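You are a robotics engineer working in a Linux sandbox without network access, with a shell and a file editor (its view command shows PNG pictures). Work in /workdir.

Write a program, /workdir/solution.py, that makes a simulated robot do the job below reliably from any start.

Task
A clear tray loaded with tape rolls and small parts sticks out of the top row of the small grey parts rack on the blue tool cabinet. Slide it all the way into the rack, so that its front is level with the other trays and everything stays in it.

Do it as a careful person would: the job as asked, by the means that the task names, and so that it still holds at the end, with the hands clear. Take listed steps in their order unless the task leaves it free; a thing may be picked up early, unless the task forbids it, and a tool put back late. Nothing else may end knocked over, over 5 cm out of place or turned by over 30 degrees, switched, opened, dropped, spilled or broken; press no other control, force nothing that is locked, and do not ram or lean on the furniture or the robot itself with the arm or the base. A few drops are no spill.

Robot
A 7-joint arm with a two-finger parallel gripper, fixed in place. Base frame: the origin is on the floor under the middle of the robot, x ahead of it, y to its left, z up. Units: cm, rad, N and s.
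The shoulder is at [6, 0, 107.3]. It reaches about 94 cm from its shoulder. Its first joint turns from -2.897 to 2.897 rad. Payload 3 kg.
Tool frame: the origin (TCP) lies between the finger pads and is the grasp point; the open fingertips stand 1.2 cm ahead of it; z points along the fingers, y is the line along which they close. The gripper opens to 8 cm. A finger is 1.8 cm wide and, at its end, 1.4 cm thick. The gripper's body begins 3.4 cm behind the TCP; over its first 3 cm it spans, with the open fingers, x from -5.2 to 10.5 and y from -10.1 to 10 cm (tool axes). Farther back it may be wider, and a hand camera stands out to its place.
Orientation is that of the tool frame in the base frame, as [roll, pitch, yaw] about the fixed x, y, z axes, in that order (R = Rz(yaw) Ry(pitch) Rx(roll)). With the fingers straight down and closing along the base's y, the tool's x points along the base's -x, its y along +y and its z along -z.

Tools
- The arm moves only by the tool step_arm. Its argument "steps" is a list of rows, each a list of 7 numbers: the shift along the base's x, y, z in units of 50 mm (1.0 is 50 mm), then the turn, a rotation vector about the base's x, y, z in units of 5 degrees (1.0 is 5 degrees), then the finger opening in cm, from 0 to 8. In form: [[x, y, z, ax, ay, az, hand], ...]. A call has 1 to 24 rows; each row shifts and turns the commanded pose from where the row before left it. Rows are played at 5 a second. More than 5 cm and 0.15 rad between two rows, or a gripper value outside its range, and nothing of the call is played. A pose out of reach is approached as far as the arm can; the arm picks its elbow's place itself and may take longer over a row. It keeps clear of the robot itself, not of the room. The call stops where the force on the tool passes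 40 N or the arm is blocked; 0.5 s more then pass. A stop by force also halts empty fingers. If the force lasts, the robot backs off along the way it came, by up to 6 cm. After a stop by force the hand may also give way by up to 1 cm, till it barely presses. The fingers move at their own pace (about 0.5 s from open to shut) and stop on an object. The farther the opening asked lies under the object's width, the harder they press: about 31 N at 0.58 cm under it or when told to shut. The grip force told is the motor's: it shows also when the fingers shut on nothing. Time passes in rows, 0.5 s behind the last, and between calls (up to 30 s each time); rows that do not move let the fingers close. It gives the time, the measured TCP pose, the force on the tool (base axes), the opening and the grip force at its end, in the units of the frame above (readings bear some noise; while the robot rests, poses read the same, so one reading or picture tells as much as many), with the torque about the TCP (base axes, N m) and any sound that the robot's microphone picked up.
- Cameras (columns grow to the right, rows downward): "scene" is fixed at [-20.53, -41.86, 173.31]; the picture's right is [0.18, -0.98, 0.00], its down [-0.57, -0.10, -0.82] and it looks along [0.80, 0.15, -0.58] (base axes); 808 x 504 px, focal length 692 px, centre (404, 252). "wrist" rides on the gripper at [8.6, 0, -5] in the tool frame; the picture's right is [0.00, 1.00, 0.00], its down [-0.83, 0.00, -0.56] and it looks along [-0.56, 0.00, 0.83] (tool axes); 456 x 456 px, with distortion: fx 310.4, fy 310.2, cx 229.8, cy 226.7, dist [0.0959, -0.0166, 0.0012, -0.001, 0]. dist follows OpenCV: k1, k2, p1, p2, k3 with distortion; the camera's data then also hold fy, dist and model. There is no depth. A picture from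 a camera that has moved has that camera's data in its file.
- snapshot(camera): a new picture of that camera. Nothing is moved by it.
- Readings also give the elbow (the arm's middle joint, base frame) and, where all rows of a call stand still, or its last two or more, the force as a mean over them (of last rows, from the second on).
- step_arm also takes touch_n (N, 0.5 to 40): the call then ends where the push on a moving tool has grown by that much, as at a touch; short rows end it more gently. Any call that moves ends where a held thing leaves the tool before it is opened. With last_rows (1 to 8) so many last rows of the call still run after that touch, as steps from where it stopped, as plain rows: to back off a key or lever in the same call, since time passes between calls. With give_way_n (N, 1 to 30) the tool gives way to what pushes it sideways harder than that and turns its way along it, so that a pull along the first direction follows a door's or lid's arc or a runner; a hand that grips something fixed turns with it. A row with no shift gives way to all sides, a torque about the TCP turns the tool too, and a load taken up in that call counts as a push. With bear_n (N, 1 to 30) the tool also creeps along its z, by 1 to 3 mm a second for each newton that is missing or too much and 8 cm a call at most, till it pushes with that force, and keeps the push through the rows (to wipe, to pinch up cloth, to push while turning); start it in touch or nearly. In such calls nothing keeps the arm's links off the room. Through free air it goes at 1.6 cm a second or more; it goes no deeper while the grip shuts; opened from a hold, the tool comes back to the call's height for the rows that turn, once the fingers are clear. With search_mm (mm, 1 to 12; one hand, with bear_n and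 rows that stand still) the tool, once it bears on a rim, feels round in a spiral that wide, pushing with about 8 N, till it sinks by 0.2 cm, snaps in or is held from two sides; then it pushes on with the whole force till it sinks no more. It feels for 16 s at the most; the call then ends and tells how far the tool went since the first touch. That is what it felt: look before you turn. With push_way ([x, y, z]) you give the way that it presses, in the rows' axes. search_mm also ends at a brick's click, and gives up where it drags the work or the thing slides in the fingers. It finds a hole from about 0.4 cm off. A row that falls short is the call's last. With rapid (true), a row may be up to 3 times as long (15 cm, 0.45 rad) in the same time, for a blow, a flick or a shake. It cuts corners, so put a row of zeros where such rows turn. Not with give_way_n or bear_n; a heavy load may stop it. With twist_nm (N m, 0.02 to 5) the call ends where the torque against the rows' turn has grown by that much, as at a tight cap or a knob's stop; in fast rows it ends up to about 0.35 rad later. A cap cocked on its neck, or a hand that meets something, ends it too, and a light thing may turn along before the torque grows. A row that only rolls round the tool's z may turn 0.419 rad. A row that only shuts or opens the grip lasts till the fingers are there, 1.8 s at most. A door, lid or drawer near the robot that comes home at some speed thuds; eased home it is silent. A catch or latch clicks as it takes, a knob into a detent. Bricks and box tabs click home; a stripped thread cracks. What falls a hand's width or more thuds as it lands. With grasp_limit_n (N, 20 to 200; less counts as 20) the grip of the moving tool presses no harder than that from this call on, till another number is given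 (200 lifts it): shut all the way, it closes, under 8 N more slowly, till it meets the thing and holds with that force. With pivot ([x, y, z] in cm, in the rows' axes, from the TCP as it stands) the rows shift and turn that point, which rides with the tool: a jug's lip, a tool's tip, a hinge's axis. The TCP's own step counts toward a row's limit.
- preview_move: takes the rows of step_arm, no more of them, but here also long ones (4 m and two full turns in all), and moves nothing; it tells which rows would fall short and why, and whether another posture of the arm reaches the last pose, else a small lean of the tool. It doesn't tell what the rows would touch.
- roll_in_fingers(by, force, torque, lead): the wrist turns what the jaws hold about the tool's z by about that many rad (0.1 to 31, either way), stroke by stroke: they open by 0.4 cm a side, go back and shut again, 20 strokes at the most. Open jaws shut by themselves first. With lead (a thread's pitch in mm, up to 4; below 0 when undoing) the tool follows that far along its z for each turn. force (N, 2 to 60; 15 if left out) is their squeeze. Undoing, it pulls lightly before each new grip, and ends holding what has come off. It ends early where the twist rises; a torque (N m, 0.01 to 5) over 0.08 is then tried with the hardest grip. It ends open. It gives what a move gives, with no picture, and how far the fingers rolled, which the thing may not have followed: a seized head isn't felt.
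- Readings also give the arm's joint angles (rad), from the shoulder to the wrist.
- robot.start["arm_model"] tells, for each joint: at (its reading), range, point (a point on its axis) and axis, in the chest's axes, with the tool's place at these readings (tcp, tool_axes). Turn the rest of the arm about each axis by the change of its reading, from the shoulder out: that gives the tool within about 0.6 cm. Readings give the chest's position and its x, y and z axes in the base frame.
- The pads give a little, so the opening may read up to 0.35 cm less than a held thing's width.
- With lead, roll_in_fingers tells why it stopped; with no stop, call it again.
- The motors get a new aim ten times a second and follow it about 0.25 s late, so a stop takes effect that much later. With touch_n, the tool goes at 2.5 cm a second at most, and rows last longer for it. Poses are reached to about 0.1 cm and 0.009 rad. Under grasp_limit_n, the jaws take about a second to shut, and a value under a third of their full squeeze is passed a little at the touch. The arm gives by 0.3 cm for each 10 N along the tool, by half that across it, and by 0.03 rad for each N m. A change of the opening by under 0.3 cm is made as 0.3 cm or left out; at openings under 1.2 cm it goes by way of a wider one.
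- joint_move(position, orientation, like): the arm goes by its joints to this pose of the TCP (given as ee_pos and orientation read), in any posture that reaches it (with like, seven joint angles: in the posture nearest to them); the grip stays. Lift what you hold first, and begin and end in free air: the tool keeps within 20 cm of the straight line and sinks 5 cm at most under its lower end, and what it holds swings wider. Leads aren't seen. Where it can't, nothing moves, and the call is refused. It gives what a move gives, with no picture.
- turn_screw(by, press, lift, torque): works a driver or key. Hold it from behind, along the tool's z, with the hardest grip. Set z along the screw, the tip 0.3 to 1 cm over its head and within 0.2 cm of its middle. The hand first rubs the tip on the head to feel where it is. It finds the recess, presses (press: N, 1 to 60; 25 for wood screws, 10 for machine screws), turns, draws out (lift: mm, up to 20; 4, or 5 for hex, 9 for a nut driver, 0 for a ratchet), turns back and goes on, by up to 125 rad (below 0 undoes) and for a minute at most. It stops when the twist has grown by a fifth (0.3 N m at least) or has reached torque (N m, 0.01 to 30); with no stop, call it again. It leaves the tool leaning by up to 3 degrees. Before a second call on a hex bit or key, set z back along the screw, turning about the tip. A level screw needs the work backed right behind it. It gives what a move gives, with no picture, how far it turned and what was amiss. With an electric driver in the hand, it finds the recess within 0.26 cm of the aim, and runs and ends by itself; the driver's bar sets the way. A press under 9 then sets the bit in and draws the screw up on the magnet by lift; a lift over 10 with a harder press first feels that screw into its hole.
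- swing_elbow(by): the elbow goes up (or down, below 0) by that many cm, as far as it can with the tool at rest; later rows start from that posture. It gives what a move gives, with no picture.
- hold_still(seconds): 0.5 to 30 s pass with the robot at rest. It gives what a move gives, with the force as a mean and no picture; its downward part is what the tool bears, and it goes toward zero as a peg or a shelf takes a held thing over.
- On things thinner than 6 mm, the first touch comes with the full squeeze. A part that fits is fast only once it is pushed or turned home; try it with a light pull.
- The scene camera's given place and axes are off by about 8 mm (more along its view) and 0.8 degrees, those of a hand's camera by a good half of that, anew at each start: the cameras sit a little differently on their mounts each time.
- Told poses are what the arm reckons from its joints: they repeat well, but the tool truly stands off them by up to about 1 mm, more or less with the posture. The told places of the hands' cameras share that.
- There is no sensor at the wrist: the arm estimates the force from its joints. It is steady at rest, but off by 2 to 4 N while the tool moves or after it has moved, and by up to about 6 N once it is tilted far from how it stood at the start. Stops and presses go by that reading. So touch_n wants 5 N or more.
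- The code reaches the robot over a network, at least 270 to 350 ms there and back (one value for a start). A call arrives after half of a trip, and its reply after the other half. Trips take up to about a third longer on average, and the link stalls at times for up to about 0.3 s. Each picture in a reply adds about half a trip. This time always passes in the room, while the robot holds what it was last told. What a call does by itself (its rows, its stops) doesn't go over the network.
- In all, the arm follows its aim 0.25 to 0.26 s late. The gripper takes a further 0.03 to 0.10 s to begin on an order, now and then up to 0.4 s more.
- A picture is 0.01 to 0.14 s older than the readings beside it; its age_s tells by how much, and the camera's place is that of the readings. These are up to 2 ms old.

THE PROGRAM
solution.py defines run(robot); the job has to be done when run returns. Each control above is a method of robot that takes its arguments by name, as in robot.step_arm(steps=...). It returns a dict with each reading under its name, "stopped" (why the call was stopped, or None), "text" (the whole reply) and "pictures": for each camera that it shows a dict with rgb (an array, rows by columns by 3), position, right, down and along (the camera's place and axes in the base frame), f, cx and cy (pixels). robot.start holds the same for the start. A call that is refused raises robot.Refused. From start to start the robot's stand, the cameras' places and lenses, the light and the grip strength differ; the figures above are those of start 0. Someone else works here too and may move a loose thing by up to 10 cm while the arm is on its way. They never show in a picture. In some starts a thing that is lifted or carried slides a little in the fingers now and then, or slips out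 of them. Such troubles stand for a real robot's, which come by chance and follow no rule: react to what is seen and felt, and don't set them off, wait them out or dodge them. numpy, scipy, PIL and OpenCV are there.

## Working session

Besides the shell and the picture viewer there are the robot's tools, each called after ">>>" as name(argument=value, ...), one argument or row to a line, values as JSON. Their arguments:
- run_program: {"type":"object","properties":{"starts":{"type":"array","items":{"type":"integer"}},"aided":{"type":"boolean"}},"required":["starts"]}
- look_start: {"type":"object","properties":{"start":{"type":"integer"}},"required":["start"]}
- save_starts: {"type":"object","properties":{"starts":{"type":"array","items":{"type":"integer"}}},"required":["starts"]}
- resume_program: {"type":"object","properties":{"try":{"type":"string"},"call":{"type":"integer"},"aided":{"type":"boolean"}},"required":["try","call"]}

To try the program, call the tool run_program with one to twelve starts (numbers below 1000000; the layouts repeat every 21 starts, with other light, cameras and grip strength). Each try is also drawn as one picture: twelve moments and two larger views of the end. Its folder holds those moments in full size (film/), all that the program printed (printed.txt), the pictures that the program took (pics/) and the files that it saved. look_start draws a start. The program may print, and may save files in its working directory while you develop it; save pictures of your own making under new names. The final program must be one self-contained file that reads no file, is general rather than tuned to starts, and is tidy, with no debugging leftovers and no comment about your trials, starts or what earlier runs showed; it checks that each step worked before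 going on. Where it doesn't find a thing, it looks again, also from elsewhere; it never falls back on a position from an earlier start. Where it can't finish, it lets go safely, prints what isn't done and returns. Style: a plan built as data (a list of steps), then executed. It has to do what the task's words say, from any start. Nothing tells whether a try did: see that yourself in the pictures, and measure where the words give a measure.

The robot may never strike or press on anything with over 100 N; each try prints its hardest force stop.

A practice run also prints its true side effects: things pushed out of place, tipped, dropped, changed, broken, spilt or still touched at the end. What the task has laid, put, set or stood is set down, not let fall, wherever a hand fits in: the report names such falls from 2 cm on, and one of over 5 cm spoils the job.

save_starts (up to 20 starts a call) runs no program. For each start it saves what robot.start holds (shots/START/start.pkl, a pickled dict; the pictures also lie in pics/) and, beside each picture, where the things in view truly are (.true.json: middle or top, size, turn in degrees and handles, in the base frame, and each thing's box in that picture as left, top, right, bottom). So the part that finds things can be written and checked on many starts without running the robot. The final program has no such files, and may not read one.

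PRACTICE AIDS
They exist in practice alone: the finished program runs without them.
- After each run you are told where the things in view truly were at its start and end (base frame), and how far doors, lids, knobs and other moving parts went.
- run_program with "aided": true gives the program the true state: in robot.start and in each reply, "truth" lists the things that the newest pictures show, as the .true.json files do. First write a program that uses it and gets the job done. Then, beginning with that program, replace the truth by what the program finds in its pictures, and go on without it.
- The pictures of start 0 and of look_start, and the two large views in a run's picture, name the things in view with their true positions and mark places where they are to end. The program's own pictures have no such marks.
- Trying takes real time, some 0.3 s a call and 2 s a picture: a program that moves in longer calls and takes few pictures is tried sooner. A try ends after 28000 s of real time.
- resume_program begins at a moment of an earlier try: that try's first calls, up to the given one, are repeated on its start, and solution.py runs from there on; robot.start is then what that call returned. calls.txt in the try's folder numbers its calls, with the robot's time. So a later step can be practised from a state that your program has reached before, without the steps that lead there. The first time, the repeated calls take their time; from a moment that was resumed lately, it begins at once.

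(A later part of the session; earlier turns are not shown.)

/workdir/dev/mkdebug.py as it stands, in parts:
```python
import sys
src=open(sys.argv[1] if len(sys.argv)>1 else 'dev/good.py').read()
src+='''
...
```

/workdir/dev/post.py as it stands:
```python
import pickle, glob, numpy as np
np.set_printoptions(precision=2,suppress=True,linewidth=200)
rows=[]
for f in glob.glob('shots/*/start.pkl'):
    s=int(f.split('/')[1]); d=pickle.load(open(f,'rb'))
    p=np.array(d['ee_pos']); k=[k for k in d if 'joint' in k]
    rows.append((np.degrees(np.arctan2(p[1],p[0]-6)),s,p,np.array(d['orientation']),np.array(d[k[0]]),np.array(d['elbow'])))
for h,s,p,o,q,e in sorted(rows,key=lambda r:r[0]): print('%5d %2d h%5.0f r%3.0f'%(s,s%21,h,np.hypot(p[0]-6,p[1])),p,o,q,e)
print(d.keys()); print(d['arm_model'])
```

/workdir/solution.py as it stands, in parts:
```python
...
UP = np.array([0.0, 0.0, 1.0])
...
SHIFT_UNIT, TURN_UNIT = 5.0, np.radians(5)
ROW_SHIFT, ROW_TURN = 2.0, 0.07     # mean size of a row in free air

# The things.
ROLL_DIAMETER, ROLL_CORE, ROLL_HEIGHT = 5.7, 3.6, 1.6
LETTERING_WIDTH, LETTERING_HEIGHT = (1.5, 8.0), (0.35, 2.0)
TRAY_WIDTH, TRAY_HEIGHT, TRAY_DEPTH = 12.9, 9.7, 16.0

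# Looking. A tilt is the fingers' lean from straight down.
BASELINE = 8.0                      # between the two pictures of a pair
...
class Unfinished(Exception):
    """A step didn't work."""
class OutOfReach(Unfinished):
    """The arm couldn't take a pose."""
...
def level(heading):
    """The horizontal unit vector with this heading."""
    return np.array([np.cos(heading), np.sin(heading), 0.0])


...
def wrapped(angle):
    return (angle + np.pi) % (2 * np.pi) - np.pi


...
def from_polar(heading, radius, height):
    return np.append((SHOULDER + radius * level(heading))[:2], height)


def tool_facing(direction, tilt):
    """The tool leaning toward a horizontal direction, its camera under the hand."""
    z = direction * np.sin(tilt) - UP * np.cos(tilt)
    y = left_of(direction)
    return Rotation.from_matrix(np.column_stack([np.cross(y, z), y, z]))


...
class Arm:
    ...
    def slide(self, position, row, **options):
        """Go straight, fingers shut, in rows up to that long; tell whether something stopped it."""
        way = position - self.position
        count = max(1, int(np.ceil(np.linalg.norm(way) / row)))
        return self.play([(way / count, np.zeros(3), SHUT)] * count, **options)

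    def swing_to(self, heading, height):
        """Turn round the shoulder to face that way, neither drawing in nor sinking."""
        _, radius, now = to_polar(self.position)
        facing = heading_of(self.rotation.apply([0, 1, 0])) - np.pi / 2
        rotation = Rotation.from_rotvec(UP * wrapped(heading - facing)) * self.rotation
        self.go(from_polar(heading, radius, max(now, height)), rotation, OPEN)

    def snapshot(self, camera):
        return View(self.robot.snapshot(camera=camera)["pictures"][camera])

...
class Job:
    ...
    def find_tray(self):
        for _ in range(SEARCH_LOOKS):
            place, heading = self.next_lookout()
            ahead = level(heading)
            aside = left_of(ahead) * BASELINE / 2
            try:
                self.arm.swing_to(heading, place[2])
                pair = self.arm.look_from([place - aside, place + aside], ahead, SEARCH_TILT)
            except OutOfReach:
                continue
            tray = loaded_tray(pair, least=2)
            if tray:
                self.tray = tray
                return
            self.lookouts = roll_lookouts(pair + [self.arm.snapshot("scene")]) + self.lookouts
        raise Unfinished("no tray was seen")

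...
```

```bash
cd /workdir && python3 dev/post.py | tail -60 | cut -c1-260; python3 dev/kin.py; ls runs | tail -12
```

```text
   28  7 h   88 r 33 [  7.28  32.8  144.53] [ 3.14  0.   -3.14] [ 1.16 -0.45  0.22  1.49  0.11  2.08  1.41] [  1.81  -5.11 139.32]
 3060 15 h   89 r 33 [  6.43  32.97 141.4 ] [ 3.14  0.   -3.14] [ 1.37 -0.5   0.11  1.65  0.06  1.99  1.49] [  3.51  -7.5  139.  ]
   22  1 h   90 r 38 [  5.92  37.68 136.12] [3.14 0.   3.14] [ 1.5  -0.45  0.05  1.77  0.02  1.82  1.55] [  5.2   -6.29 139.29]
 3268 13 h   90 r 44 [  5.89  43.53 140.57] [-3.14  0.    3.14] [ 1.09 -0.22  0.39  1.41  0.09  1.94  1.5 ] [  3.51   1.91 139.81]
 3026  2 h   91 r 45 [  5.39  44.57 135.29] [-3.14  0.    3.14] [ 0.93 -0.31  0.51  1.62  0.15  1.79  1.45] [  1.21   0.31 139.6 ]
 3226 13 h   92 r 48 [  4.42  48.34 135.05] [ 3.14 -0.    3.14] [ 0.93 -0.18  0.58  1.5   0.1   1.78  1.52] [  3.1   3.7 139.6]
 3191 20 h   92 r 50 [  4.14  50.07 134.22] [ 3.14 -0.   -3.14] [ 1.15 -0.11  0.41  1.48  0.04  1.76  1.57] [  4.61   5.09 139.51]
 3073  7 h   94 r 49 [  2.97  48.41 136.94] [-3.14  0.    3.14] [ 0.91 -0.13  0.64  1.41  0.08  1.84  1.57] [  3.5    4.79 139.5 ]
 3118 10 h   94 r 41 [  2.91  40.97 140.61] [-3.14  0.    3.14] [ 2.38 -0.34 -0.53  1.48 -0.18  1.95  1.82] [ 11.5    0.48 139.51]
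 3110  2 h   95 r 49 [  1.92  48.47 136.35] [ 3.14  0.   -3.14] [ 1.28 -0.12  0.34  1.44  0.04  1.82  1.62] [  4.5   4.6 139.6]
 3151  1 h   95 r 34 [  3.    33.45 144.  ] [ 3.14  0.   -3.14] [ 1.67 -0.42 -0.01  1.51 -0.    2.06  1.66] [  6.6   -5.3  139.49]
 3028  4 h   96 r 49 [  1.32  48.53 139.26] [ 3.14  0.   -3.14] [ 1.47 -0.06  0.18  1.28  0.01  1.91  1.66] [  5.09   6.4  139.29]
    1  1 h   96 r 49 [  1.02  48.5  138.81] [ 3.14  0.   -3.14] [ 1.57 -0.07  0.1   1.31  0.01  1.9   1.67] [  5.18   6.2  139.38]
 3047  2 h   96 r 46 [  1.15  45.69 135.6 ] [3.14 0.   3.14] [ 1.77 -0.21 -0.08  1.56 -0.02  1.79  1.69] [  6.39   1.51 139.9 ]
    4  4 h   99 r 52 [ -1.99  50.89 132.12] [-3.14  0.   -3.14] [ 1.41 -0.08  0.3   1.51  0.02  1.71  1.71] [  4.49   5.59 139.4 ]
 3121 13 h   99 r 34 [  0.7   33.53 144.79] [-3.14  0.    3.14] [ 1.92 -0.39 -0.11  1.46 -0.05  2.08  1.78] [  8.41  -4.01 139.61]
 3265 10 h   99 r 49 [ -2.1   48.5  132.02] [-3.14  0.   -3.14] [ 1.9  -0.15 -0.15  1.6  -0.02  1.7   1.76] [  6.08   3.39 139.8 ]
 3163 13 h   99 r 49 [ -2.11  48.47 132.14] [-3.14 -0.    3.14] [ 1.91 -0.16 -0.15  1.6  -0.02  1.7   1.76] [  6.11   3.3  139.81]
 3109  1 h  100 r 49 [ -2.63  48.47 134.78] [ 3.14  0.   -3.14] [ 2.58 -0.16 -0.73  1.48 -0.11  1.78  1.83] [  8.21   5.08 139.49]
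 3186 15 h  101 r 49 [ -3.48  48.39 132.1 ] [ 3.14  0.   -3.14] [ 2.25 -0.17 -0.43  1.59 -0.07  1.7   1.82] [  7.3    3.8  139.72]
 3228 15 h  101 r 49 [ -3.57  48.39 134.48] [ 3.14 -0.   -3.14] [ 2.61 -0.17 -0.74  1.5  -0.12  1.77  1.86] [  8.21   5.11 139.51]
 3115  7 h  103 r 57 [ -6.68  55.57 132.1 ] [-3.14  0.   -3.14] [ 1.88  0.12 -0.1   1.27  0.01  1.75  1.79] [  3.1   11.6  137.71]
 3052  7 h  104 r 57 [ -7.44  55.48 135.23] [3.14 0.   3.14] [ 1.76  0.19  0.06  1.09 -0.01  1.87  1.82] [  2.91  13.6  136.81]
 3259  4 h  104 r 57 [ -7.73  55.44 132.05] [-3.14  0.   -3.14] [ 1.9   0.12 -0.09  1.26  0.01  1.76  1.81] [  2.89  11.71 137.62]
 3160 10 h  104 r 56 [ -7.56  53.86 132.14] [ 3.14  0.   -3.14] [ 0.98  0.1   0.9   1.34 -0.08  1.74  1.87] [  5.2   10.41 138.21]
 3154  4 h  105 r 41 [ -4.92  39.68 137.78] [-3.14  0.   -3.14] [ 0.66  1.05  2.43  1.51 -0.9   2.33 -3.6 ] [ 21.99  19.09 128.41]
   13 13 h  106 r 56 [ -9.43  54.16 135.29] [-3.14  0.   -3.14] [ 1.24  0.2   0.74  1.13 -0.14  1.86  1.93] [  4.7  13.3 137.1]
 3184 13 h  106 r 57 [-10.04  55.04 132.12] [-3.14  0.   -3.14] [ 1.44  0.15  0.47  1.25 -0.07  1.76  1.9 ] [  3.8   12.31 137.49]
 3207 15 h  106 r 41 [ -5.71  39.79 138.89] [-3.14  0.   -3.14] [ 0.69  1.01  2.42  1.45 -0.9   2.34 -3.61] [ 20.71  19.2  129.31]
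 3136  7 h  107 r 35 [ -3.99  33.35 139.1 ] [-3.14 -0.    3.14] [-1.54 -1.38 -0.02  1.39 -1.13  3.12 -2.67] [  4.9   29.5  121.29]
    7  7 h  107 r 57 [-10.33  54.12 136.69] [-3.14  0.   -3.14] [ 1.25  0.27  0.82  1.02 -0.21  1.93  1.98] [  4.61  14.89 136.31]
 3100 13 h  108 r 42 [ -6.77  39.96 135.13] [-3.14  0.   -3.14] [ 0.66  1.09  2.4   1.6  -0.9   2.27 -3.56] [ 22.62  19.9  127.21]
 3070  4 h  109 r 35 [ -5.38  33.14 136.95] [ 3.14  0.   -3.14] [-1.49 -1.45 -0.02  1.47 -1.06  3.12 -2.55] [  3.31  30.29 119.19]
 3130  1 h  109 r 50 [-10.34  47.43 136.79] [-3.14 -0.   -3.14] [ 1.06  1.12  2.39  1.24 -1.26  2.44 -3.64] [ 13.6   25.29 126.5 ]
 3081 15 h  109 r 35 [ -5.46  33.11 137.14] [-3.14  0.   -3.14] [-1.49 -1.45 -0.02  1.46 -1.07  3.12 -2.56] [  3.3   30.18 119.39]
 3238  4 h  111 r 49 [-11.35  45.75 132.08] [ 3.14  0.01 -3.14] [ 0.82  1.09  2.26  1.5  -1.02  2.21 -3.6 ] [ 18.79  23.01 126.6 ]
 3079 13 h  112 r 50 [-12.75  46.84 134.87] [-3.14  0.    3.14] [ 1.01  1.1   2.31  1.32 -1.16  2.34 -3.6 ] [ 14.5   24.99 126.5 ]
 3277  1 h  112 r 52 [-13.44  47.86 132.12] [ 3.14 -0.   -3.14] [ 0.88  1.03  2.18  1.41 -1.02  2.17 -3.64] [ 16.5   23.39 127.49]
 3220  7 h  113 r 51 [-14.07  46.37 132.12] [ 3.14  0.   -3.14] [ 0.81  0.97  2.15  1.46 -0.93  2.11 -3.65] [ 17.21  21.69 128.9 ]
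 3178  7 h  114 r 51 [-14.42  46.32 132.1 ] [ 3.14  0.   -3.14] [ 0.81  0.96  2.14  1.46 -0.92  2.1  -3.64] [ 17.   21.6 129.2]
 3031  7 h  114 r 49 [-13.95  44.89 136.47] [-3.14  0.    3.14] [ 0.88  0.92  2.2   1.32 -0.94  2.21 -3.64] [ 14.89  21.5  130.2 ]
 3280  4 h  114 r 51 [-14.8   46.18 136.08] [-3.14  0.    3.14] [ 0.96  0.95  2.19  1.28 -1.01  2.24 -3.64] [ 13.61  22.69 129.59]
 3097 10 h  115 r 51 [-15.29  46.01 135.61] [3.14 0.   3.14] [ 1.    1.01  2.23  1.29 -1.06  2.27 -3.6 ] [ 13.39  23.8  128.4 ]
 3076 10 h  116 r 51 [-16.04  45.76 137.32] [-3.14  0.    3.14] [ 1.02  0.92  2.17  1.2  -1.02  2.26 -3.64] [ 11.81  22.6  130.19]
 3196  4 h  117 r 51 [-17.34  45.31 132.12] [-3.14  0.   -3.14] [ 0.8   0.86  2.08  1.46 -0.82  2.02 -3.64] [ 15.59  20.3  131.  ]
 3157  7 h  117 r 50 [-17.21  44.68 132.07] [-3.14 -0.    3.14] [ 0.77  0.85  2.09  1.49 -0.8   2.01 -3.64] [ 16.11  19.7  131.31]
 3102 15 h  118 r 51 [-17.67  45.23 132.12] [-3.14 -0.    3.14] [ 0.8   0.85  2.07  1.46 -0.81  2.01 -3.64] [ 15.4   20.21 131.2 ]
21013 13 h  119 r 51 [-18.64  44.79 132.11] [-3.14 -0.   -3.14] [ 0.81  0.82  2.05  1.46 -0.79  1.99 -3.65] [ 14.89  19.81 131.7 ]
 3037 13 h  119 r 51 [-18.68  44.81 132.07] [ 3.14  0.   -3.14] [ 0.81  0.82  2.05  1.46 -0.79  1.99 -3.64] [ 14.9  19.8 131.7]
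 3046  1 h  120 r 52 [-20.25  45.32 132.11] [3.14 0.   3.14] [ 0.87  0.8   2.01  1.42 -0.79  1.99 -3.64] [ 13.3   20.19 131.9 ]
 3049  4 h  120 r 51 [-19.85  44.3  132.14] [ 3.14  0.   -3.14] [ 0.88  0.87  2.08  1.45 -0.85  2.04 -3.59] [ 14.2   21.2  130.69]
 3034 10 h  121 r 51 [-20.16  44.21 134.51] [-3.14  0.   -3.14] [ 1.11  1.03  2.22  1.31 -1.08  2.26 -3.5 ] [ 11.09  24.9  127.81]
 3088  1 h  121 r 59 [-24.12  50.51 132.11] [-3.14  0.    3.14] [ 1.3   0.99  2.04  1.07 -1.19  2.2  -3.64] [  5.49  25.49 127.71]
 3217  4 h  123 r 52 [-22.03  43.26 139.  ] [-3.14  0.   -3.14] [ 1.27  0.91  2.19  1.07 -1.12  2.34 -3.55] [  6.21  23.1  130.39]
 3067  1 h  123 r 50 [-21.12  41.82 132.02] [-3.14  0.    3.14] [ 1.04  1.08  2.24  1.48 -1.02  2.2  -3.4 ] [ 13.11  25.22 126.8 ]
 3010  7 h  123 r 58 [-25.96  48.37 132.11] [-3.14  0.   -3.14] [ 1.22  0.83  1.86  1.15 -0.93  2.06 -3.64] [  6.21  23.2  130.31]
 3244 10 h  124 r 52 [-22.91  42.76 135.19] [3.14 0.   3.14] [ 1.19  1.01  2.21  1.27 -1.09  2.27 -3.45] [  8.92  24.89 128.29]
21015 15 h  125 r 55 [-25.62  44.49 132.12] [-3.14  0.   -3.14] [ 1.    0.68  1.86  1.34 -0.7   1.93 -3.64] [  9.1   19.4  133.42]
dict_keys(['stopped', 'text', 'time', 'ee_pos', 'orientation', 'ft_force', 'wrist_torque', 'finger_gap', 'grasp_force', 'joint angles', 'elbow', 'chest position', 'chest axes', 'pictures', 'arm_model'])
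{'at': [1.09066, -0.26093, 0.06842, 1.49103, 0.02007, 1.91114, 1.16483], 'range': [[-2.86234, 2.86234], [-1.72788, 1.72788], [-2.86234, 2.86234], [0.10472, 3.03687], [-2.86234, 2.86234], [-0.57596, 3.12414], [-3.64774, 2.07694]], 'point': [[6.0, 0.0, 0.0], [6.
21013 fk [-18.66  44.78 132.09] [-18.64, 44.79, 132.11] [ 14.88  19.77 131.72] [14.89, 19.81, 131.7]
  0.0 elbow [ 14.88  19.77 131.72] wrist [-10.92  40.58 152.78] tcp [-18.66  44.78 132.09] z [-0. -0. -1.] hand low 130.9 maxy 54.8
  0.1 elbow [ 11.9   19.37 132.92] wrist [-15.46  42.53 148.96] tcp [-19.83  45.49 127.1 ] z [ 0.14 -0.08 -0.99] hand low 125.8 maxy 59.3
  0.2 elbow [  9.33  18.51 134.  ] wrist [-17.97  44.13 145.84] tcp [-19.29  46.21 123.48] z [ 0.26 -0.14 -0.95] hand low 121.8 maxy 61.5
  0.3 elbow [  7.2   17.22 135.02] wrist [-18.66  45.4  143.93] tcp [-17.46  46.92 121.52] z [ 0.34 -0.2  -0.92] hand low 118.9 maxy 60.7
  0.4 elbow [  5.53  15.5  136.04] wrist [-17.78  46.19 143.55] tcp [-14.72  47.49 121.31] z [ 0.38 -0.24 -0.89] hand low 118.1 maxy 61.1
  0.5 elbow [  4.34  13.36 137.05] wrist [-15.64  46.27 144.82] tcp [-11.42  47.69 122.77] z [ 0.39 -0.27 -0.88] hand low 119.4 maxy 63.4
  0.6 elbow [  3.62  10.8  138.02] wrist [-12.46  45.33 147.61] tcp [ -7.76  47.28 125.69] z [ 0.36 -0.27 -0.89] hand low 122.8 maxy 61.5
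  0.7 elbow [  3.38   7.83 138.89] wrist [ -8.41  43.08 151.56] tcp [ -3.88  46.04 129.73] z [ 0.3  -0.25 -0.92] hand low 127.7 maxy 58.1
  0.8 elbow [  3.65   4.48 139.56] wrist [ -3.57  39.33 156.16] tcp [  0.2   43.78 134.43] z [ 0.22 -0.2  -0.95] hand low 133.3 maxy 55.8
  0.9 elbow [  4.43   0.82 139.91] wrist [  2.06  34.02 160.74] tcp [  4.56  40.45 139.33] z [ 0.12 -0.11 -0.99] hand low 137.8 maxy 49.7
  1.0 elbow [  5.72  -3.07 139.81] wrist [  8.48  27.28 164.59] tcp [  9.28  36.09 143.9 ] z [ 0.  0. -1.] hand low 142.7 maxy 42.2
3070 fk [ -5.44  33.11 136.95] [-5.38, 33.14, 136.95] [  3.28  30.3  119.18] [3.31, 30.29, 119.19]
  0.0 elbow [  3.28  30.3  119.18] wrist [  1.85  38.   157.66] tcp [ -5.44  33.11 136.95] z [ 0.  0. -1.] hand low 135.7 maxy 43.1
  0.1 elbow [ -4.89  26.8  122.46] wrist [ -6.87  29.85 161.56] tcp [-13.64  22.64 141.36] z [-0.1   0.01 -1.  ] hand low 140.0 maxy 33.3
  0.2 elbow [-11.07  21.02 125.55] wrist [-11.13  20.08 164.81] tcp [-15.94  10.43 145.08] z [-0.17 -0.05 -0.98] hand low 143.9 maxy 21.8
  0.3 elbow [-14.66  13.9  128.43] wrist [-10.87  10.66 167.38] tcp [-12.34  -0.59 147.96] z [-0.19 -0.14 -0.97] hand low 146.6 maxy 11.4
  0.4 elbow [-15.45   6.53 131.04] wrist [ -6.84   3.38 169.23] tcp [ -4.15  -7.85 149.92] z [-0.14 -0.22 -0.97] hand low 148.3 maxy 4.4
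  0.5 elbow [-13.67  -0.02 133.37] wrist [ -0.42  -0.45 170.33] tcp [  6.27  -9.71 150.95] z [-0.06 -0.26 -0.96] hand low 149.1 maxy 2.3
  0.6 elbow [ -9.95  -4.89 135.38] wrist [  6.6   -0.22 170.69] tcp [ 16.1   -5.77 151.07] z [ 0.03 -0.25 -0.97] hand low 149.1 maxy 5.4
  0.7 elbow [ -5.18  -7.54 137.04] wrist [ 12.34   3.9  170.28] tcp [ 22.68   3.04 150.32] z [ 0.1  -0.19 -0.98] hand low 148.3 maxy 13.1
  0.8 elbow [ -0.37  -7.87 138.35] wrist [ 15.17  10.95 169.12] tcp [ 24.09  14.71 148.81] z [ 0.12 -0.11 -0.99] hand low 146.9 maxy 23.3
  0.9 elbow [  3.51  -6.15 139.27] wrist [ 14.01  19.37 167.21] tcp [ 19.5   26.62 146.64] z [ 0.08 -0.03 -1.  ] hand low 145.0 maxy 33.8
  1.0 elbow [  5.72  -3.07 139.81] wrist [  8.48  27.28 164.59] tcp [  9.28  36.09 143.9 ] z [ 0.  0. -1.] hand low 142.7 maxy 42.2
3100 fk [ -6.74  39.94 135.13] [-6.77, 39.96, 135.13] [ 22.58  19.85 127.23] [22.62, 19.9, 127.21]
  0.0 elbow [ 22.58  19.85 127.23] wrist [  1.32  36.38 155.82] tcp [ -6.74  39.94 135.13] z [-0. -0. -1.] hand low 133.9 maxy 49.9
  0.1 elbow [ 18.36  20.57 129.44] wrist [ -7.78  40.05 151.35] tcp [-12.01  40.95 129.28] z [ 0.18 -0.12 -0.98] hand low 127.8 maxy 54.6
  0.2 elbow [ 14.48  20.52 131.25] wrist [-14.06  42.78 146.48] tcp [-14.68  41.71 124.03] z [ 0.32 -0.23 -0.92] hand low 122.5 maxy 57.2
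  0.3 elbow [ 11.09  19.74 132.81] wrist [-17.47  44.94 142.4 ] tcp [-15.13  42.56 120.15] z [ 0.42 -0.31 -0.85] hand low 115.6 maxy 57.5
  0.4 elbow [  8.28  18.29 134.26] wrist [-18.28  46.63 140.04] tcp [-13.86  43.57 118.19] z [ 0.47 -0.38 -0.8 ] hand low 112.6 maxy 56.2
  0.5 elbow [  6.11  16.2  135.66] wrist [-16.99  47.65 140.01] tcp [-11.42  44.57 118.43] z [ 0.47 -0.42 -0.78] hand low 114.4 maxy 60.2
  0.6 elbow [  4.6   13.46 137.02] wrist [-14.11  47.56 142.45] tcp [ -8.25  45.21 120.86] z [ 0.43 -0.43 -0.8 ] hand low 116.8 maxy 60.3
  0.7 elbow [  3.78  10.1  138.27] wrist [-10.01  45.82 147.04] tcp [ -4.6   45.04 125.22] z [ 0.36 -0.4  -0.85] hand low 122.6 maxy 57.2
  0.8 elbow [  3.67   6.16 139.28] wrist [ -4.88  41.94 153.02] tcp [ -0.55  43.65 131.01] z [ 0.26 -0.31 -0.91] hand low 129.5 maxy 56.2
  0.9 elbow [  4.31   1.71 139.87] wrist [  1.25  35.71 159.28] tcp [  4.01  40.7  137.52] z [ 0.14 -0.18 -0.97] hand low 136.0 maxy 50.3
  1.0 elbow [  5.72  -3.07 139.81] wrist [  8.48  27.28 164.59] tcp [  9.28  36.09 143.9 ] z [ 0.  0. -1.] hand low 142.7 maxy 42.2
3088 fk [-24.1   50.54 132.1 ] [-24.12, 50.51, 132.11] [  5.51  25.53 127.65] [5.49, 25.49, 127.71]
  0.0 elbow [  5.51  25.53 127.65] wrist [-16.36  46.31 152.79] tcp [-24.1   50.54 132.1 ] z [-0. -0. -1.] hand low 130.9 maxy 60.6
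  0.1 elbow [  3.98  23.81 129.56] wrist [-21.43  44.18 151.5 ] tcp [-25.82  48.74 129.92] z [ 0.15  0.01 -0.99] hand low 128.4 maxy 61.9
  0.2 elbow [  2.83  21.94 131.28] wrist [-24.6   43.02 149.87] tcp [-25.78  47.83 127.93] z [ 0.29  0.01 -0.96] hand low 125.7 maxy 62.3
  0.3 elbow [  2.07  19.91 132.88] wrist [-25.82  42.7  148.54] tcp [-24.18  47.57 126.65] z [ 0.39 -0.02 -0.92] hand low 123.7 maxy 60.9
  0.4 elbow [  1.68  17.66 134.43] wrist [-25.13  42.91 148.06] tcp [-21.25  47.65 126.42] z [ 0.46 -0.06 -0.89] hand low 123.1 maxy 59.8
  0.5 elbow [  1.65  15.14 135.91] wrist [-22.66  43.17 148.77] tcp [-17.31  47.66 127.39] z [ 0.48 -0.11 -0.87] hand low 124.1 maxy 62.6
  0.6 elbow [  1.95  12.27 137.29] wrist [-18.61  42.9  150.75] tcp [-12.63  47.22 129.51] z [ 0.46 -0.15 -0.88] hand low 126.9 maxy 61.5
  0.7 elbow [  2.54   9.02 138.49] wrist [-13.22  41.55 153.85] tcp [ -7.47  46.02 132.56] z [ 0.4  -0.17 -0.9 ] hand low 130.9 maxy 57.4
  0.8 elbow [  3.39   5.36 139.41] wrist [ -6.73  38.65 157.62] tcp [ -2.02  43.82 136.24] z [ 0.29 -0.16 -0.94] hand low 134.9 maxy 55.8
  0.9 elbow [  4.47   1.31 139.89] wrist [  0.59  33.91 161.45] tcp [  3.59  40.51 140.15] z [ 0.16 -0.1  -0.98] hand low 138.5 maxy 49.9
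  1.0 elbow [  5.72  -3.07 139.81] wrist [  8.48  27.28 164.59] tcp [  9.28  36.09 143.9 ] z [ 0.  0. -1.] hand low 142.7 maxy 42.2
7 fk [-10.33  54.09 136.7 ] [-10.33, 54.12, 136.69] [  4.63  14.92 136.32] [4.61, 14.89, 136.31]
  0.0 elbow [  4.63  14.92 136.32] wrist [ -6.86  46.   157.39] tcp [-10.33  54.09 136.7 ] z [-0.  0. -1.] hand low 135.5 maxy 64.1
  0.1 elbow [  4.35  13.46 137.01] wrist [ -6.76  44.79 157.91] tcp [ -9.02  52.95 137.07] z [ 0.04 -0.   -1.  ] hand low 135.8 maxy 63.7
  0.2 elbow [  4.15  11.91 137.65] wrist [ -6.3   43.48 158.53] tcp [ -7.49  51.69 137.63] z [ 0.07 -0.01 -1.  ] hand low 136.3 maxy 62.8
  0.3 elbow [  4.03  10.27 138.23] wrist [ -5.48  42.05 159.25] tcp [ -5.76  50.3  138.33] z [ 0.1  -0.01 -1.  ] hand low 136.9 maxy 61.6
  0.4 elbow [  4.     8.56 138.75] wrist [ -4.33  40.48 160.05] tcp [ -3.87  48.75 139.14] z [ 0.11 -0.02 -0.99] hand low 137.6 maxy 60.0
  0.5 elbow [  4.06   6.76 139.19] wrist [ -2.87  38.74 160.91] tcp [ -1.86  47.04 140.03] z [ 0.12 -0.02 -0.99] hand low 138.4 maxy 58.0
  0.6 elbow [  4.21   4.9  139.54] wrist [ -1.12  36.82 161.79] tcp [  0.26  45.16 140.94] z [ 0.11 -0.02 -0.99] hand low 139.3 maxy 55.6
  0.7 elbow [  4.45   2.98 139.78] wrist [  0.92  34.71 162.65] tcp [  2.46  43.12 141.84] z [ 0.1  -0.02 -1.  ] hand low 140.2 maxy 52.8
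  0.8 elbow [  4.78   1.   139.92] wrist [  3.21  32.41 163.43] tcp [  4.71  40.91 142.66] z [ 0.07 -0.02 -1.  ] hand low 141.1 maxy 49.6
  0.9 elbow [  5.2   -1.02 139.93] wrist [  5.74  29.93 164.1 ] tcp [  6.99  38.56 143.36] z [ 0.04 -0.01 -1.  ] hand low 142.0 maxy 46.1
  1.0 elbow [  5.72  -3.07 139.81] wrist [  8.48  27.28 164.59] tcp [  9.28  36.09 143.9 ] z [ 0.  0. -1.] hand low 142.7 maxy 42.2
010_start21017
010_start21018
010_start21019
010_start21020
010_start42000
010_start42001
010_start42002
018_start21013
018_start3070
018_start3088
018_start3100
019_start3016
```

```bash
cd /workdir && cp dev/good.py dev/good_v3.py && python3 - <<'EOF'
s=open('dev/good.py').read()
old=s[s.index("    def swing_to(self, heading, height):"):s.index("    def snapshot(self, camera):")]
new='''    def face(self, heading):
        """Rise clear of the room, then unwind by the joints into the ready posture for a heading."""
        rise = CLEAR_HEIGHT - self.position[2]
        if rise > 0 and self.slide(self.position + rise * UP, ROW_SHIFT / 2):
            raise Unfinished(f"the arm was {self.reading['stopped']}")
        position, rotation = from_polar(heading, *READY_PLACE), tool_facing(level(heading), 0.0)
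        posture = np.array([wrapped(heading), *READY_POSTURE])
        try:
            self.reading = self.robot.joint_move(position=position.tolist(),
                                                 orientation=rotation.as_euler("xyz").tolist(),
                                                 like=posture.tolist())
        except self.robot.Refused as refusal:
            raise OutOfReach("the arm can't face that way") from refusal
        if self.reading["stopped"]:
            raise Unfinished(f"the arm was {self.reading['stopped']}")
        if np.abs(self.reading["joint angles"] - posture).max() > POSTURE_WITHIN:
            raise OutOfReach("the arm didn't come into its ready posture")

'''
s=s.replace(old,new)
s=s.replace("                self.arm.swing_to(heading, place[2])\n","                self.arm.face(heading)\n")
s=s.replace('''ROW_SHIFT, ROW_TURN = 2.0, 0.07     # mean size of a row in free air
''','''ROW_SHIFT, ROW_TURN = 2.0, 0.07     # mean size of a row in free air

# The ready posture: fingers down, elbow up and the wrist in the middle of its range.
READY_PLACE = (36.0, 144.0)         # the TCP's distance from the shoulder, and its height
READY_POSTURE = (-0.35, 0.0, 1.45, 0.0, 2.04, 0.0)      # the joints after the first
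POSTURE_WITHIN = 0.7
CLEAR_HEIGHT = 140.0                # from here a move by the joints stays over the rack
''')
open('dev/good.py','w').write(s)
EOF
awk 'length>100{print FILENAME": "FNR}' dev/good.py; cp dev/good.py solution.py; python3 -c "import solution"; diff dev/good_v3.py dev/good.py
```

```text
dev/good.py: 420
28a29,34
> # The ready posture: fingers down, elbow up and the wrist in the middle of its range.
> READY_PLACE = (36.0, 144.0)         # the TCP's distance from the shoulder, and its height
> READY_POSTURE = (-0.35, 0.0, 1.45, 0.0, 2.04, 0.0)      # the joints after the first
> POSTURE_WITHIN = 0.7
> CLEAR_HEIGHT = 140.0                # from here a move by the joints stays over the rack
> 
413,418c419,435
<     def swing_to(self, heading, height):
<         """Turn round the shoulder to face that way, neither drawing in nor sinking."""
<         _, radius, now = to_polar(self.position)
<         facing = heading_of(self.rotation.apply([0, 1, 0])) - np.pi / 2
<         rotation = Rotation.from_rotvec(UP * wrapped(heading - facing)) * self.rotation
<         self.go(from_polar(heading, radius, max(now, height)), rotation, OPEN)
---
>     def face(self, heading):
>         """Rise clear of the room, then unwind by the joints into the ready posture for a heading."""
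>         rise = CLEAR_HEIGHT - self.position[2]
>         if rise > 0 and self.slide(self.position + rise * UP, ROW_SHIFT / 2):
>             raise Unfinished(f"the arm was {self.reading['stopped']}")
>         position, rotation = from_polar(heading, *READY_PLACE), tool_facing(level(heading), 0.0)
>         posture = np.array([wrapped(heading), *READY_POSTURE])
>         try:
>             self.reading = self.robot.joint_move(position=position.tolist(),
>                                                  orientation=rotation.as_euler("xyz").tolist(),
>                                                  like=posture.tolist())
>         except self.robot.Refused as refusal:
>             raise OutOfReach("the arm can't face that way") from refusal
>         if self.reading["stopped"]:
>             raise Unfinished(f"the arm was {self.reading['stopped']}")
>         if np.abs(self.reading["joint angles"] - posture).max() > POSTURE_WITHIN:
>             raise OutOfReach("the arm didn't come into its ready posture")
466c483
<                 self.arm.swing_to(heading, place[2])
---
>                 self.arm.face(heading)
```

```bash
cd /workdir && sed -i 's|"""Rise clear of the room, then unwind by the joints into the ready posture for a heading."""|"""Rise clear, then unwind by the joints into the ready posture, facing that way."""|' dev/good.py && awk 'length>100{print FILENAME": "FNR}' dev/good.py; cat > dev/mkdebug2.py <<'EOF'
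src=open('dev/good.py').read()
src+='''

_run = run
class _Spy:
    def __init__(self, robot):
        self.r = robot; self.start = robot.start; self.Refused = robot.Refused; self.n = 0
        self.show('start', robot.start)
    def show(self, what, o):
        print(what, 't', o['time'], np.round(o['ee_pos'],1), np.round(o['joint angles'],2), 'elbow', np.round(o['elbow'],0), o['stopped'], 'REACH' if 'out of reach' in o['text'] else '')
    def snapshot(self, **k):
        return self.r.snapshot(**k)
    def joint_move(self, **k):
        o = self.r.joint_move(**k); self.show('joint', o); return o
    def step_arm(self, **k):
        self.n += 1
        o = self.r.step_arm(**k)
        if self.n < 3 or o['stopped'] or 'out of reach' in o['text']: self.show('step', o)
        return o
def run(robot):
    _run(_Spy(robot))
'''
open('solution.py','w').write(src)
EOF
python3 dev/mkdebug2.py && python3 -c "import solution"
```

```text
(no output)
```

>>> run_program(
  starts=[21013,21015,3010,3067,3088,3100,3070,3081,3136,3238,3154,3228],
)

```text
start 21013: the program ran to its end; ended at 47 s after 19 calls; force stops 0; side effects: none; picture: runs/020_start21013/film.png
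truly, at the start (base frame, cm): top right parts cabinet drawer middle [11.9, 53.5, 119.2], slid to 12.0 (shut 0.0, open 12.5); string nut middle [-13.9, 63.2, 116.8], turned 10.0 degrees; top left parts cabinet drawer middle [-13.9, 65.5, 119.2], slid to 0.0 (shut 0.0, open 12.5); string nut middle [-10.5, 63.4, 116.8], turned -2.0 degrees; top middle parts cabinet drawer middle [-1.0, 65.5, 119.2], slid to 0.0 (shut 0.0, open 12.5); middle left parts cabinet drawer middle [-13.9, 65.5, 109.5], slid to 0.0 (shut 0.0, open 12.5); strap button middle [8.5, 54.3, 117.2], turned -5.0 degrees; insulating tape middle [10.1, 49.7, 117.5], turned 0.0 degrees; control knob middle [8.4, 57.7, 117.2], turned 0.0 degrees; strap button middle [11.9, 53.2, 117.2], turned 11.0 degrees; string pack middle [-12.2, 38.5, 98.0], turned 9.0 degrees; middle middle parts cabinet drawer middle [-1.0, 65.5, 109.5], slid to 0.0 (shut 0.0, open 12.5); string pack middle [-12.6, 38.5, 97.2], turned 2.0 degrees; control knob middle [11.9, 57.7, 117.2], turned 0.0 degrees; string pack middle [-13.0, 38.5, 96.4], turned -5.0 degrees; insulating tape middle [15.1, 49.1, 117.6], turned 0.0 degrees
truly, at the end (base frame, cm): top right parts cabinet drawer middle [11.9, 65.5, 119.2], slid to -0.0 (shut 0.0, open 12.5); insulating tape middle [15.1, 61.1, 117.6], turned 0.0 degrees; insulating tape middle [10.1, 61.7, 117.5], turned 0.0 degrees; strap button middle [8.5, 66.3, 117.2], turned -5.0 degrees; top middle parts cabinet drawer middle [-1.0, 65.5, 119.2], slid to 0.0 (shut 0.0, open 12.5); control knob middle [11.9, 69.7, 117.2], turned 0.0 degrees; control knob middle [8.4, 69.7, 117.2], turned 0.0 degrees; control knob middle [15.4, 69.7, 117.2], turned 0.0 degrees; middle right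 parts cabinet drawer middle [11.9, 65.5, 109.5], slid to 0.0 (shut 0.0, open 12.5); bridge saddle middle [15.3, 63.7, 107.1], turned 0.0 degrees; bridge saddle middle [11.9, 66.6, 107.1], turned -11.0 degrees; middle middle parts cabinet drawer middle [-1.0, 65.5, 109.5], slid to 0.0 (shut 0.0, open 12.5); polishing cloth middle [9.2, 43.3, 96.1], its own corners [[-0.6, 32.8, 96.2], [19.1, 33.2, 96.1], [18.7, 53.1, 96.1], [-1.0, 52.6, 96.2]], 100% lying open; top left parts cabinet drawer middle [-13.9, 65.5, 119.2], slid to 0.0 (shut 0.0, open 12.5); bottom right parts cabinet drawer middle [11.9, 65.5, 99.8], slid to 0.0 (shut 0.0, open 12.5); fret wire middle [8.5, 62.6, 97.3], turned 13.0 degrees
truly, parts that move: top right parts cabinet drawer slides from 0 (shut) to 125 (open) mm: 120 at the start, -0 to 120 on the way, -0 at the end; top left parts cabinet drawer slides from 0 (shut) to 125 (open) mm: 0 at the start, 0 to 0 on the way, 0 at the end; top middle parts cabinet drawer slides from 0 (shut) to 125 (open) mm: 0 at the start, 0 to 0 on the way, 0 at the end; middle left parts cabinet drawer slides from 0 (shut) to 125 (open) mm: 0 at the start, 0 to 0 on the way, 0 at the end; middle middle parts cabinet drawer slides from 0 (shut) to 125 (open) mm: 0 at the start, 0 to 0 on the way, 0 at the end; middle right parts cabinet drawer slides from 0 (shut) to 125 (open) mm: 0 at the start, 0 to 0 on the way, 0 at the end; kitchen scale tare button slides from 0 (shut) to 2 (open) mm: -0 at the start, -0 to -0 on the way, -0 at the end; bottom right parts cabinet drawer slides from 0 (shut) to 125 (open) mm: 0 at the start, 0 to 0 on the way, 0 at the end
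start t 0.0 [-18.6  44.8 132.1] [ 0.8   0.82  2.05  1.46 -0.78  1.99 -3.65] elbow [ 15.  20. 132.] None 
step t 2.8 [-18.6  44.8 140. ] [ 1.2   0.87  2.16  1.02 -1.09  2.34 -3.64] elbow [  7.  22. 131.] None 
joint t 9.0 [ 11.   35.7 144. ] [ 1.37 -0.35  0.04  1.45  0.02  2.04 -0.02] elbow [  5.  -3. 140.] None 
step t 11.5 [ 14.7  33.2 135.2] [ 1.36 -0.83 -0.04  2.2   0.01  1.37 -0.11] elbow [  3. -18. 135.] None 
Done: find the tray.
Done: measure the tray.
Done: line up the fingertips.
step t 38.7 [ 12.1  56.6 123.8] [ 2.09 -0.4  -0.6   2.3  -0.3   0.41  0.08] elbow [ 13.  -3. 139.] stopped in row 13: the force on the tool changed by as much as was asked; the commanded pose now lies on the row's line, as far along as the tool got 
Done: push the tray home.
Done: draw the hand back.
Done: check that the tray is level.
Done: check that it is still loaded.
The tray is in, 0.02 cm from the plane of the other fronts.

start 21015: the program ran to its end; ended at 50 s after 19 calls; force stops 0; side effects: none; picture: runs/020_start21015/film.png
truly, at the start (base frame, cm): top right parts cabinet drawer middle [11.9, 53.5, 119.2], slid to 12.0 (shut 0.0, open 12.5); string nut middle [-13.9, 63.2, 116.8], turned 10.0 degrees; top left parts cabinet drawer middle [-13.9, 65.5, 119.2], slid to 0.0 (shut 0.0, open 12.5); string nut middle [-10.5, 63.4, 116.8], turned -2.0 degrees; middle left parts cabinet drawer middle [-13.9, 65.5, 109.5], slid to 0.0 (shut 0.0, open 12.5); top middle parts cabinet drawer middle [-1.0, 65.5, 119.2], slid to 0.0 (shut 0.0, open 12.5); string pack middle [-12.2, 38.5, 98.0], turned 9.0 degrees; string pack middle [-12.6, 38.5, 97.2], turned 2.0 degrees; string pack middle [-13.0, 38.5, 96.4], turned -5.0 degrees; strap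 button middle [8.5, 54.3, 117.2], turned -5.0 degrees; insulating tape middle [10.1, 49.7, 117.5], turned 0.0 degrees; control knob middle [8.4, 57.7, 117.2], turned 0.0 degrees; middle middle parts cabinet drawer middle [-1.0, 65.5, 109.5], slid to 0.0 (shut 0.0, open 12.5); bottom left parts cabinet drawer middle [-13.9, 65.5, 99.8], slid to 0.0 (shut 0.0, open 12.5); strap button middle [11.9, 53.2, 117.2], turned 11.0 degrees; control knob middle [11.9, 57.7, 117.2], turned 0.0 degrees
truly, at the end (base frame, cm): top right parts cabinet drawer middle [11.9, 65.5, 119.2], slid to -0.0 (shut 0.0, open 12.5); insulating tape middle [15.1, 61.0, 117.6], turned 0.0 degrees; insulating tape middle [10.1, 61.6, 117.5], turned 0.0 degrees; top middle parts cabinet drawer middle [-1.0, 65.5, 119.2], slid to 0.0 (shut 0.0, open 12.5); control knob middle [11.9, 69.6, 117.2], turned 0.0 degrees; control knob middle [8.4, 69.6, 117.2], turned 0.0 degrees; control knob middle [15.4, 69.6, 117.2], turned 0.0 degrees; middle right parts cabinet drawer middle [11.9, 65.5, 109.5], slid to 0.0 (shut 0.0, open 12.5); bridge saddle middle [15.3, 63.7, 107.1], turned 0.0 degrees; middle middle parts cabinet drawer middle [-1.0, 65.5, 109.5], slid to 0.0 (shut 0.0, open 12.5); bridge saddle middle [11.9, 66.6, 107.1], turned -11.0 degrees; polishing cloth middle [9.2, 43.3, 96.1], its own corners [[-0.6, 32.8, 96.2], [19.1, 33.2, 96.1], [18.7, 53.1, 96.1], [-1.0, 52.6, 96.2]], 100% lying open; top left parts cabinet drawer middle [-13.9, 65.5, 119.2], slid to 0.0 (shut 0.0, open 12.5); bottom right parts cabinet drawer middle [11.9, 65.5, 99.8], slid to 0.0 (shut 0.0, open 12.5); fret wire middle [8.5, 62.6, 97.3], turned 13.0 degrees; fret wire middle [15.3, 62.8, 97.3], turned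 -8.0 degrees
truly, parts that move: top right parts cabinet drawer slides from 0 (shut) to 125 (open) mm: 120 at the start, -0 to 120 on the way, -0 at the end; top left parts cabinet drawer slides from 0 (shut) to 125 (open) mm: 0 at the start, 0 to 0 on the way, 0 at the end; middle left parts cabinet drawer slides from 0 (shut) to 125 (open) mm: 0 at the start, 0 to 0 on the way, 0 at the end; top middle parts cabinet drawer slides from 0 (shut) to 125 (open) mm: 0 at the start, 0 to 0 on the way, 0 at the end; middle middle parts cabinet drawer slides from 0 (shut) to 125 (open) mm: 0 at the start, 0 to 0 on the way, 0 at the end; bottom left parts cabinet drawer slides from 0 (shut) to 125 (open) mm: 0 at the start, 0 to 0 on the way, 0 at the end; middle right parts cabinet drawer slides from 0 (shut) to 125 (open) mm: 0 at the start, 0 to 0 on the way, 0 at the end; kitchen scale tare button slides from 0 (shut) to 2 (open) mm: -0 at the start, -0 to -0 on the way, -0 at the end
start t 0.0 [-25.6  44.5 132.1] [ 1.    0.68  1.86  1.34 -0.7   1.93 -3.64] elbow [  9.  19. 133.] None 
step t 3.5 [-25.6  44.5 140. ] [ 1.54  0.89  2.15  0.8  -1.34  2.41 -3.63] elbow [ -0.  22. 131.] None 
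joint t 10.6 [ 10.3  35.7 144. ] [ 1.38 -0.35  0.04  1.45  0.02  2.05 -0.02] elbow [  5.  -3. 140.] None 
step t 13.1 [ 14.1  33.6 135.2] [ 1.38 -0.83 -0.04  2.2   0.02  1.36 -0.11] elbow [  3. -17. 135.] None 
Done: find the tray.
Done: measure the tray.
Done: line up the fingertips.
step t 41.4 [ 11.9  56.6 123.9] [ 1.5  -0.33 -0.03  2.31  0.16  0.38 -0.22] elbow [  6.  -2. 140.] stopped in row 21: the force on the tool changed by as much as was asked; the commanded pose now lies on the row's line, as far along as the tool got 
Done: push the tray home.
Done: draw the hand back.
Done: check that the tray is level.
Done: check that it is still loaded.
The tray is in, 0.00 cm from the plane of the other fronts.

start 3010: the program ran to its end; ended at 45 s after 19 calls; force stops 0; side effects: none; picture: runs/020_start3010/film.png
truly, at the start (base frame, cm): top right parts cabinet drawer middle [11.9, 53.5, 119.2], slid to 12.0 (shut 0.0, open 12.5); string nut middle [-13.9, 63.2, 116.8], turned 10.0 degrees; top left parts cabinet drawer middle [-13.9, 65.5, 119.2], slid to 0.0 (shut 0.0, open 12.5); string nut middle [-10.5, 63.4, 116.8], turned -2.0 degrees; middle left parts cabinet drawer middle [-13.9, 65.5, 109.5], slid to 0.0 (shut 0.0, open 12.5); top middle parts cabinet drawer middle [-1.0, 65.5, 119.2], slid to 0.0 (shut 0.0, open 12.5); middle middle parts cabinet drawer middle [-1.0, 65.5, 109.5], slid to 0.0 (shut 0.0, open 12.5); strap button middle [8.5, 54.3, 117.2], turned -5.0 degrees; string pack middle [-12.2, 38.5, 98.0], turned 9.0 degrees; bottom left parts cabinet drawer middle [-13.9, 65.5, 99.8], slid to 0.0 (shut 0.0, open 12.5); string pack middle [-12.6, 38.5, 97.2], turned 2.0 degrees; control knob middle [8.4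, 57.7, 117.2], turned 0.0 degrees; insulating tape middle [10.1, 49.7, 117.5], turned 0.0 degrees; string pack middle [-13.0, 38.5, 96.4], turned -5.0 degrees; strap button middle [11.9, 53.2, 117.2], turned 11.0 degrees; control knob middle [11.9, 57.7, 117.2], turned 0.0 degrees
truly, at the end (base frame, cm): top right parts cabinet drawer middle [11.9, 65.5, 119.2], slid to -0.0 (shut 0.0, open 12.5); insulating tape middle [15.1, 61.0, 117.6], turned 0.0 degrees; insulating tape middle [10.1, 61.5, 117.5], turned 0.0 degrees; top middle parts cabinet drawer middle [-1.0, 65.5, 119.2], slid to 0.0 (shut 0.0, open 12.5); control knob middle [11.9, 69.5, 117.2], turned 0.0 degrees; control knob middle [8.4, 69.5, 117.2], turned 0.0 degrees; control knob middle [15.4, 69.5, 117.2], turned 0.0 degrees; middle right parts cabinet drawer middle [11.9, 65.5, 109.5], slid to 0.0 (shut 0.0, open 12.5); bridge saddle middle [15.3, 63.7, 107.1], turned 0.0 degrees; middle middle parts cabinet drawer middle [-1.0, 65.5, 109.5], slid to 0.0 (shut 0.0, open 12.5); bridge saddle middle [11.9, 66.6, 107.1], turned -11.0 degrees; polishing cloth middle [9.2, 43.3, 96.1], its own corners [[-0.6, 32.8, 96.2], [19.1, 33.2, 96.1], [18.7, 53.1, 96.1], [-1.0, 52.6, 96.2]], 100% lying open; top left parts cabinet drawer middle [-13.9, 65.5, 119.2], slid to 0.0 (shut 0.0, open 12.5); bottom right parts cabinet drawer middle [11.9, 65.5, 99.8], slid to 0.0 (shut 0.0, open 12.5); fret wire middle [8.5, 62.6, 97.3], turned 13.0 degrees; fret wire middle [15.3, 62.8, 97.3], turned -8.0 degrees
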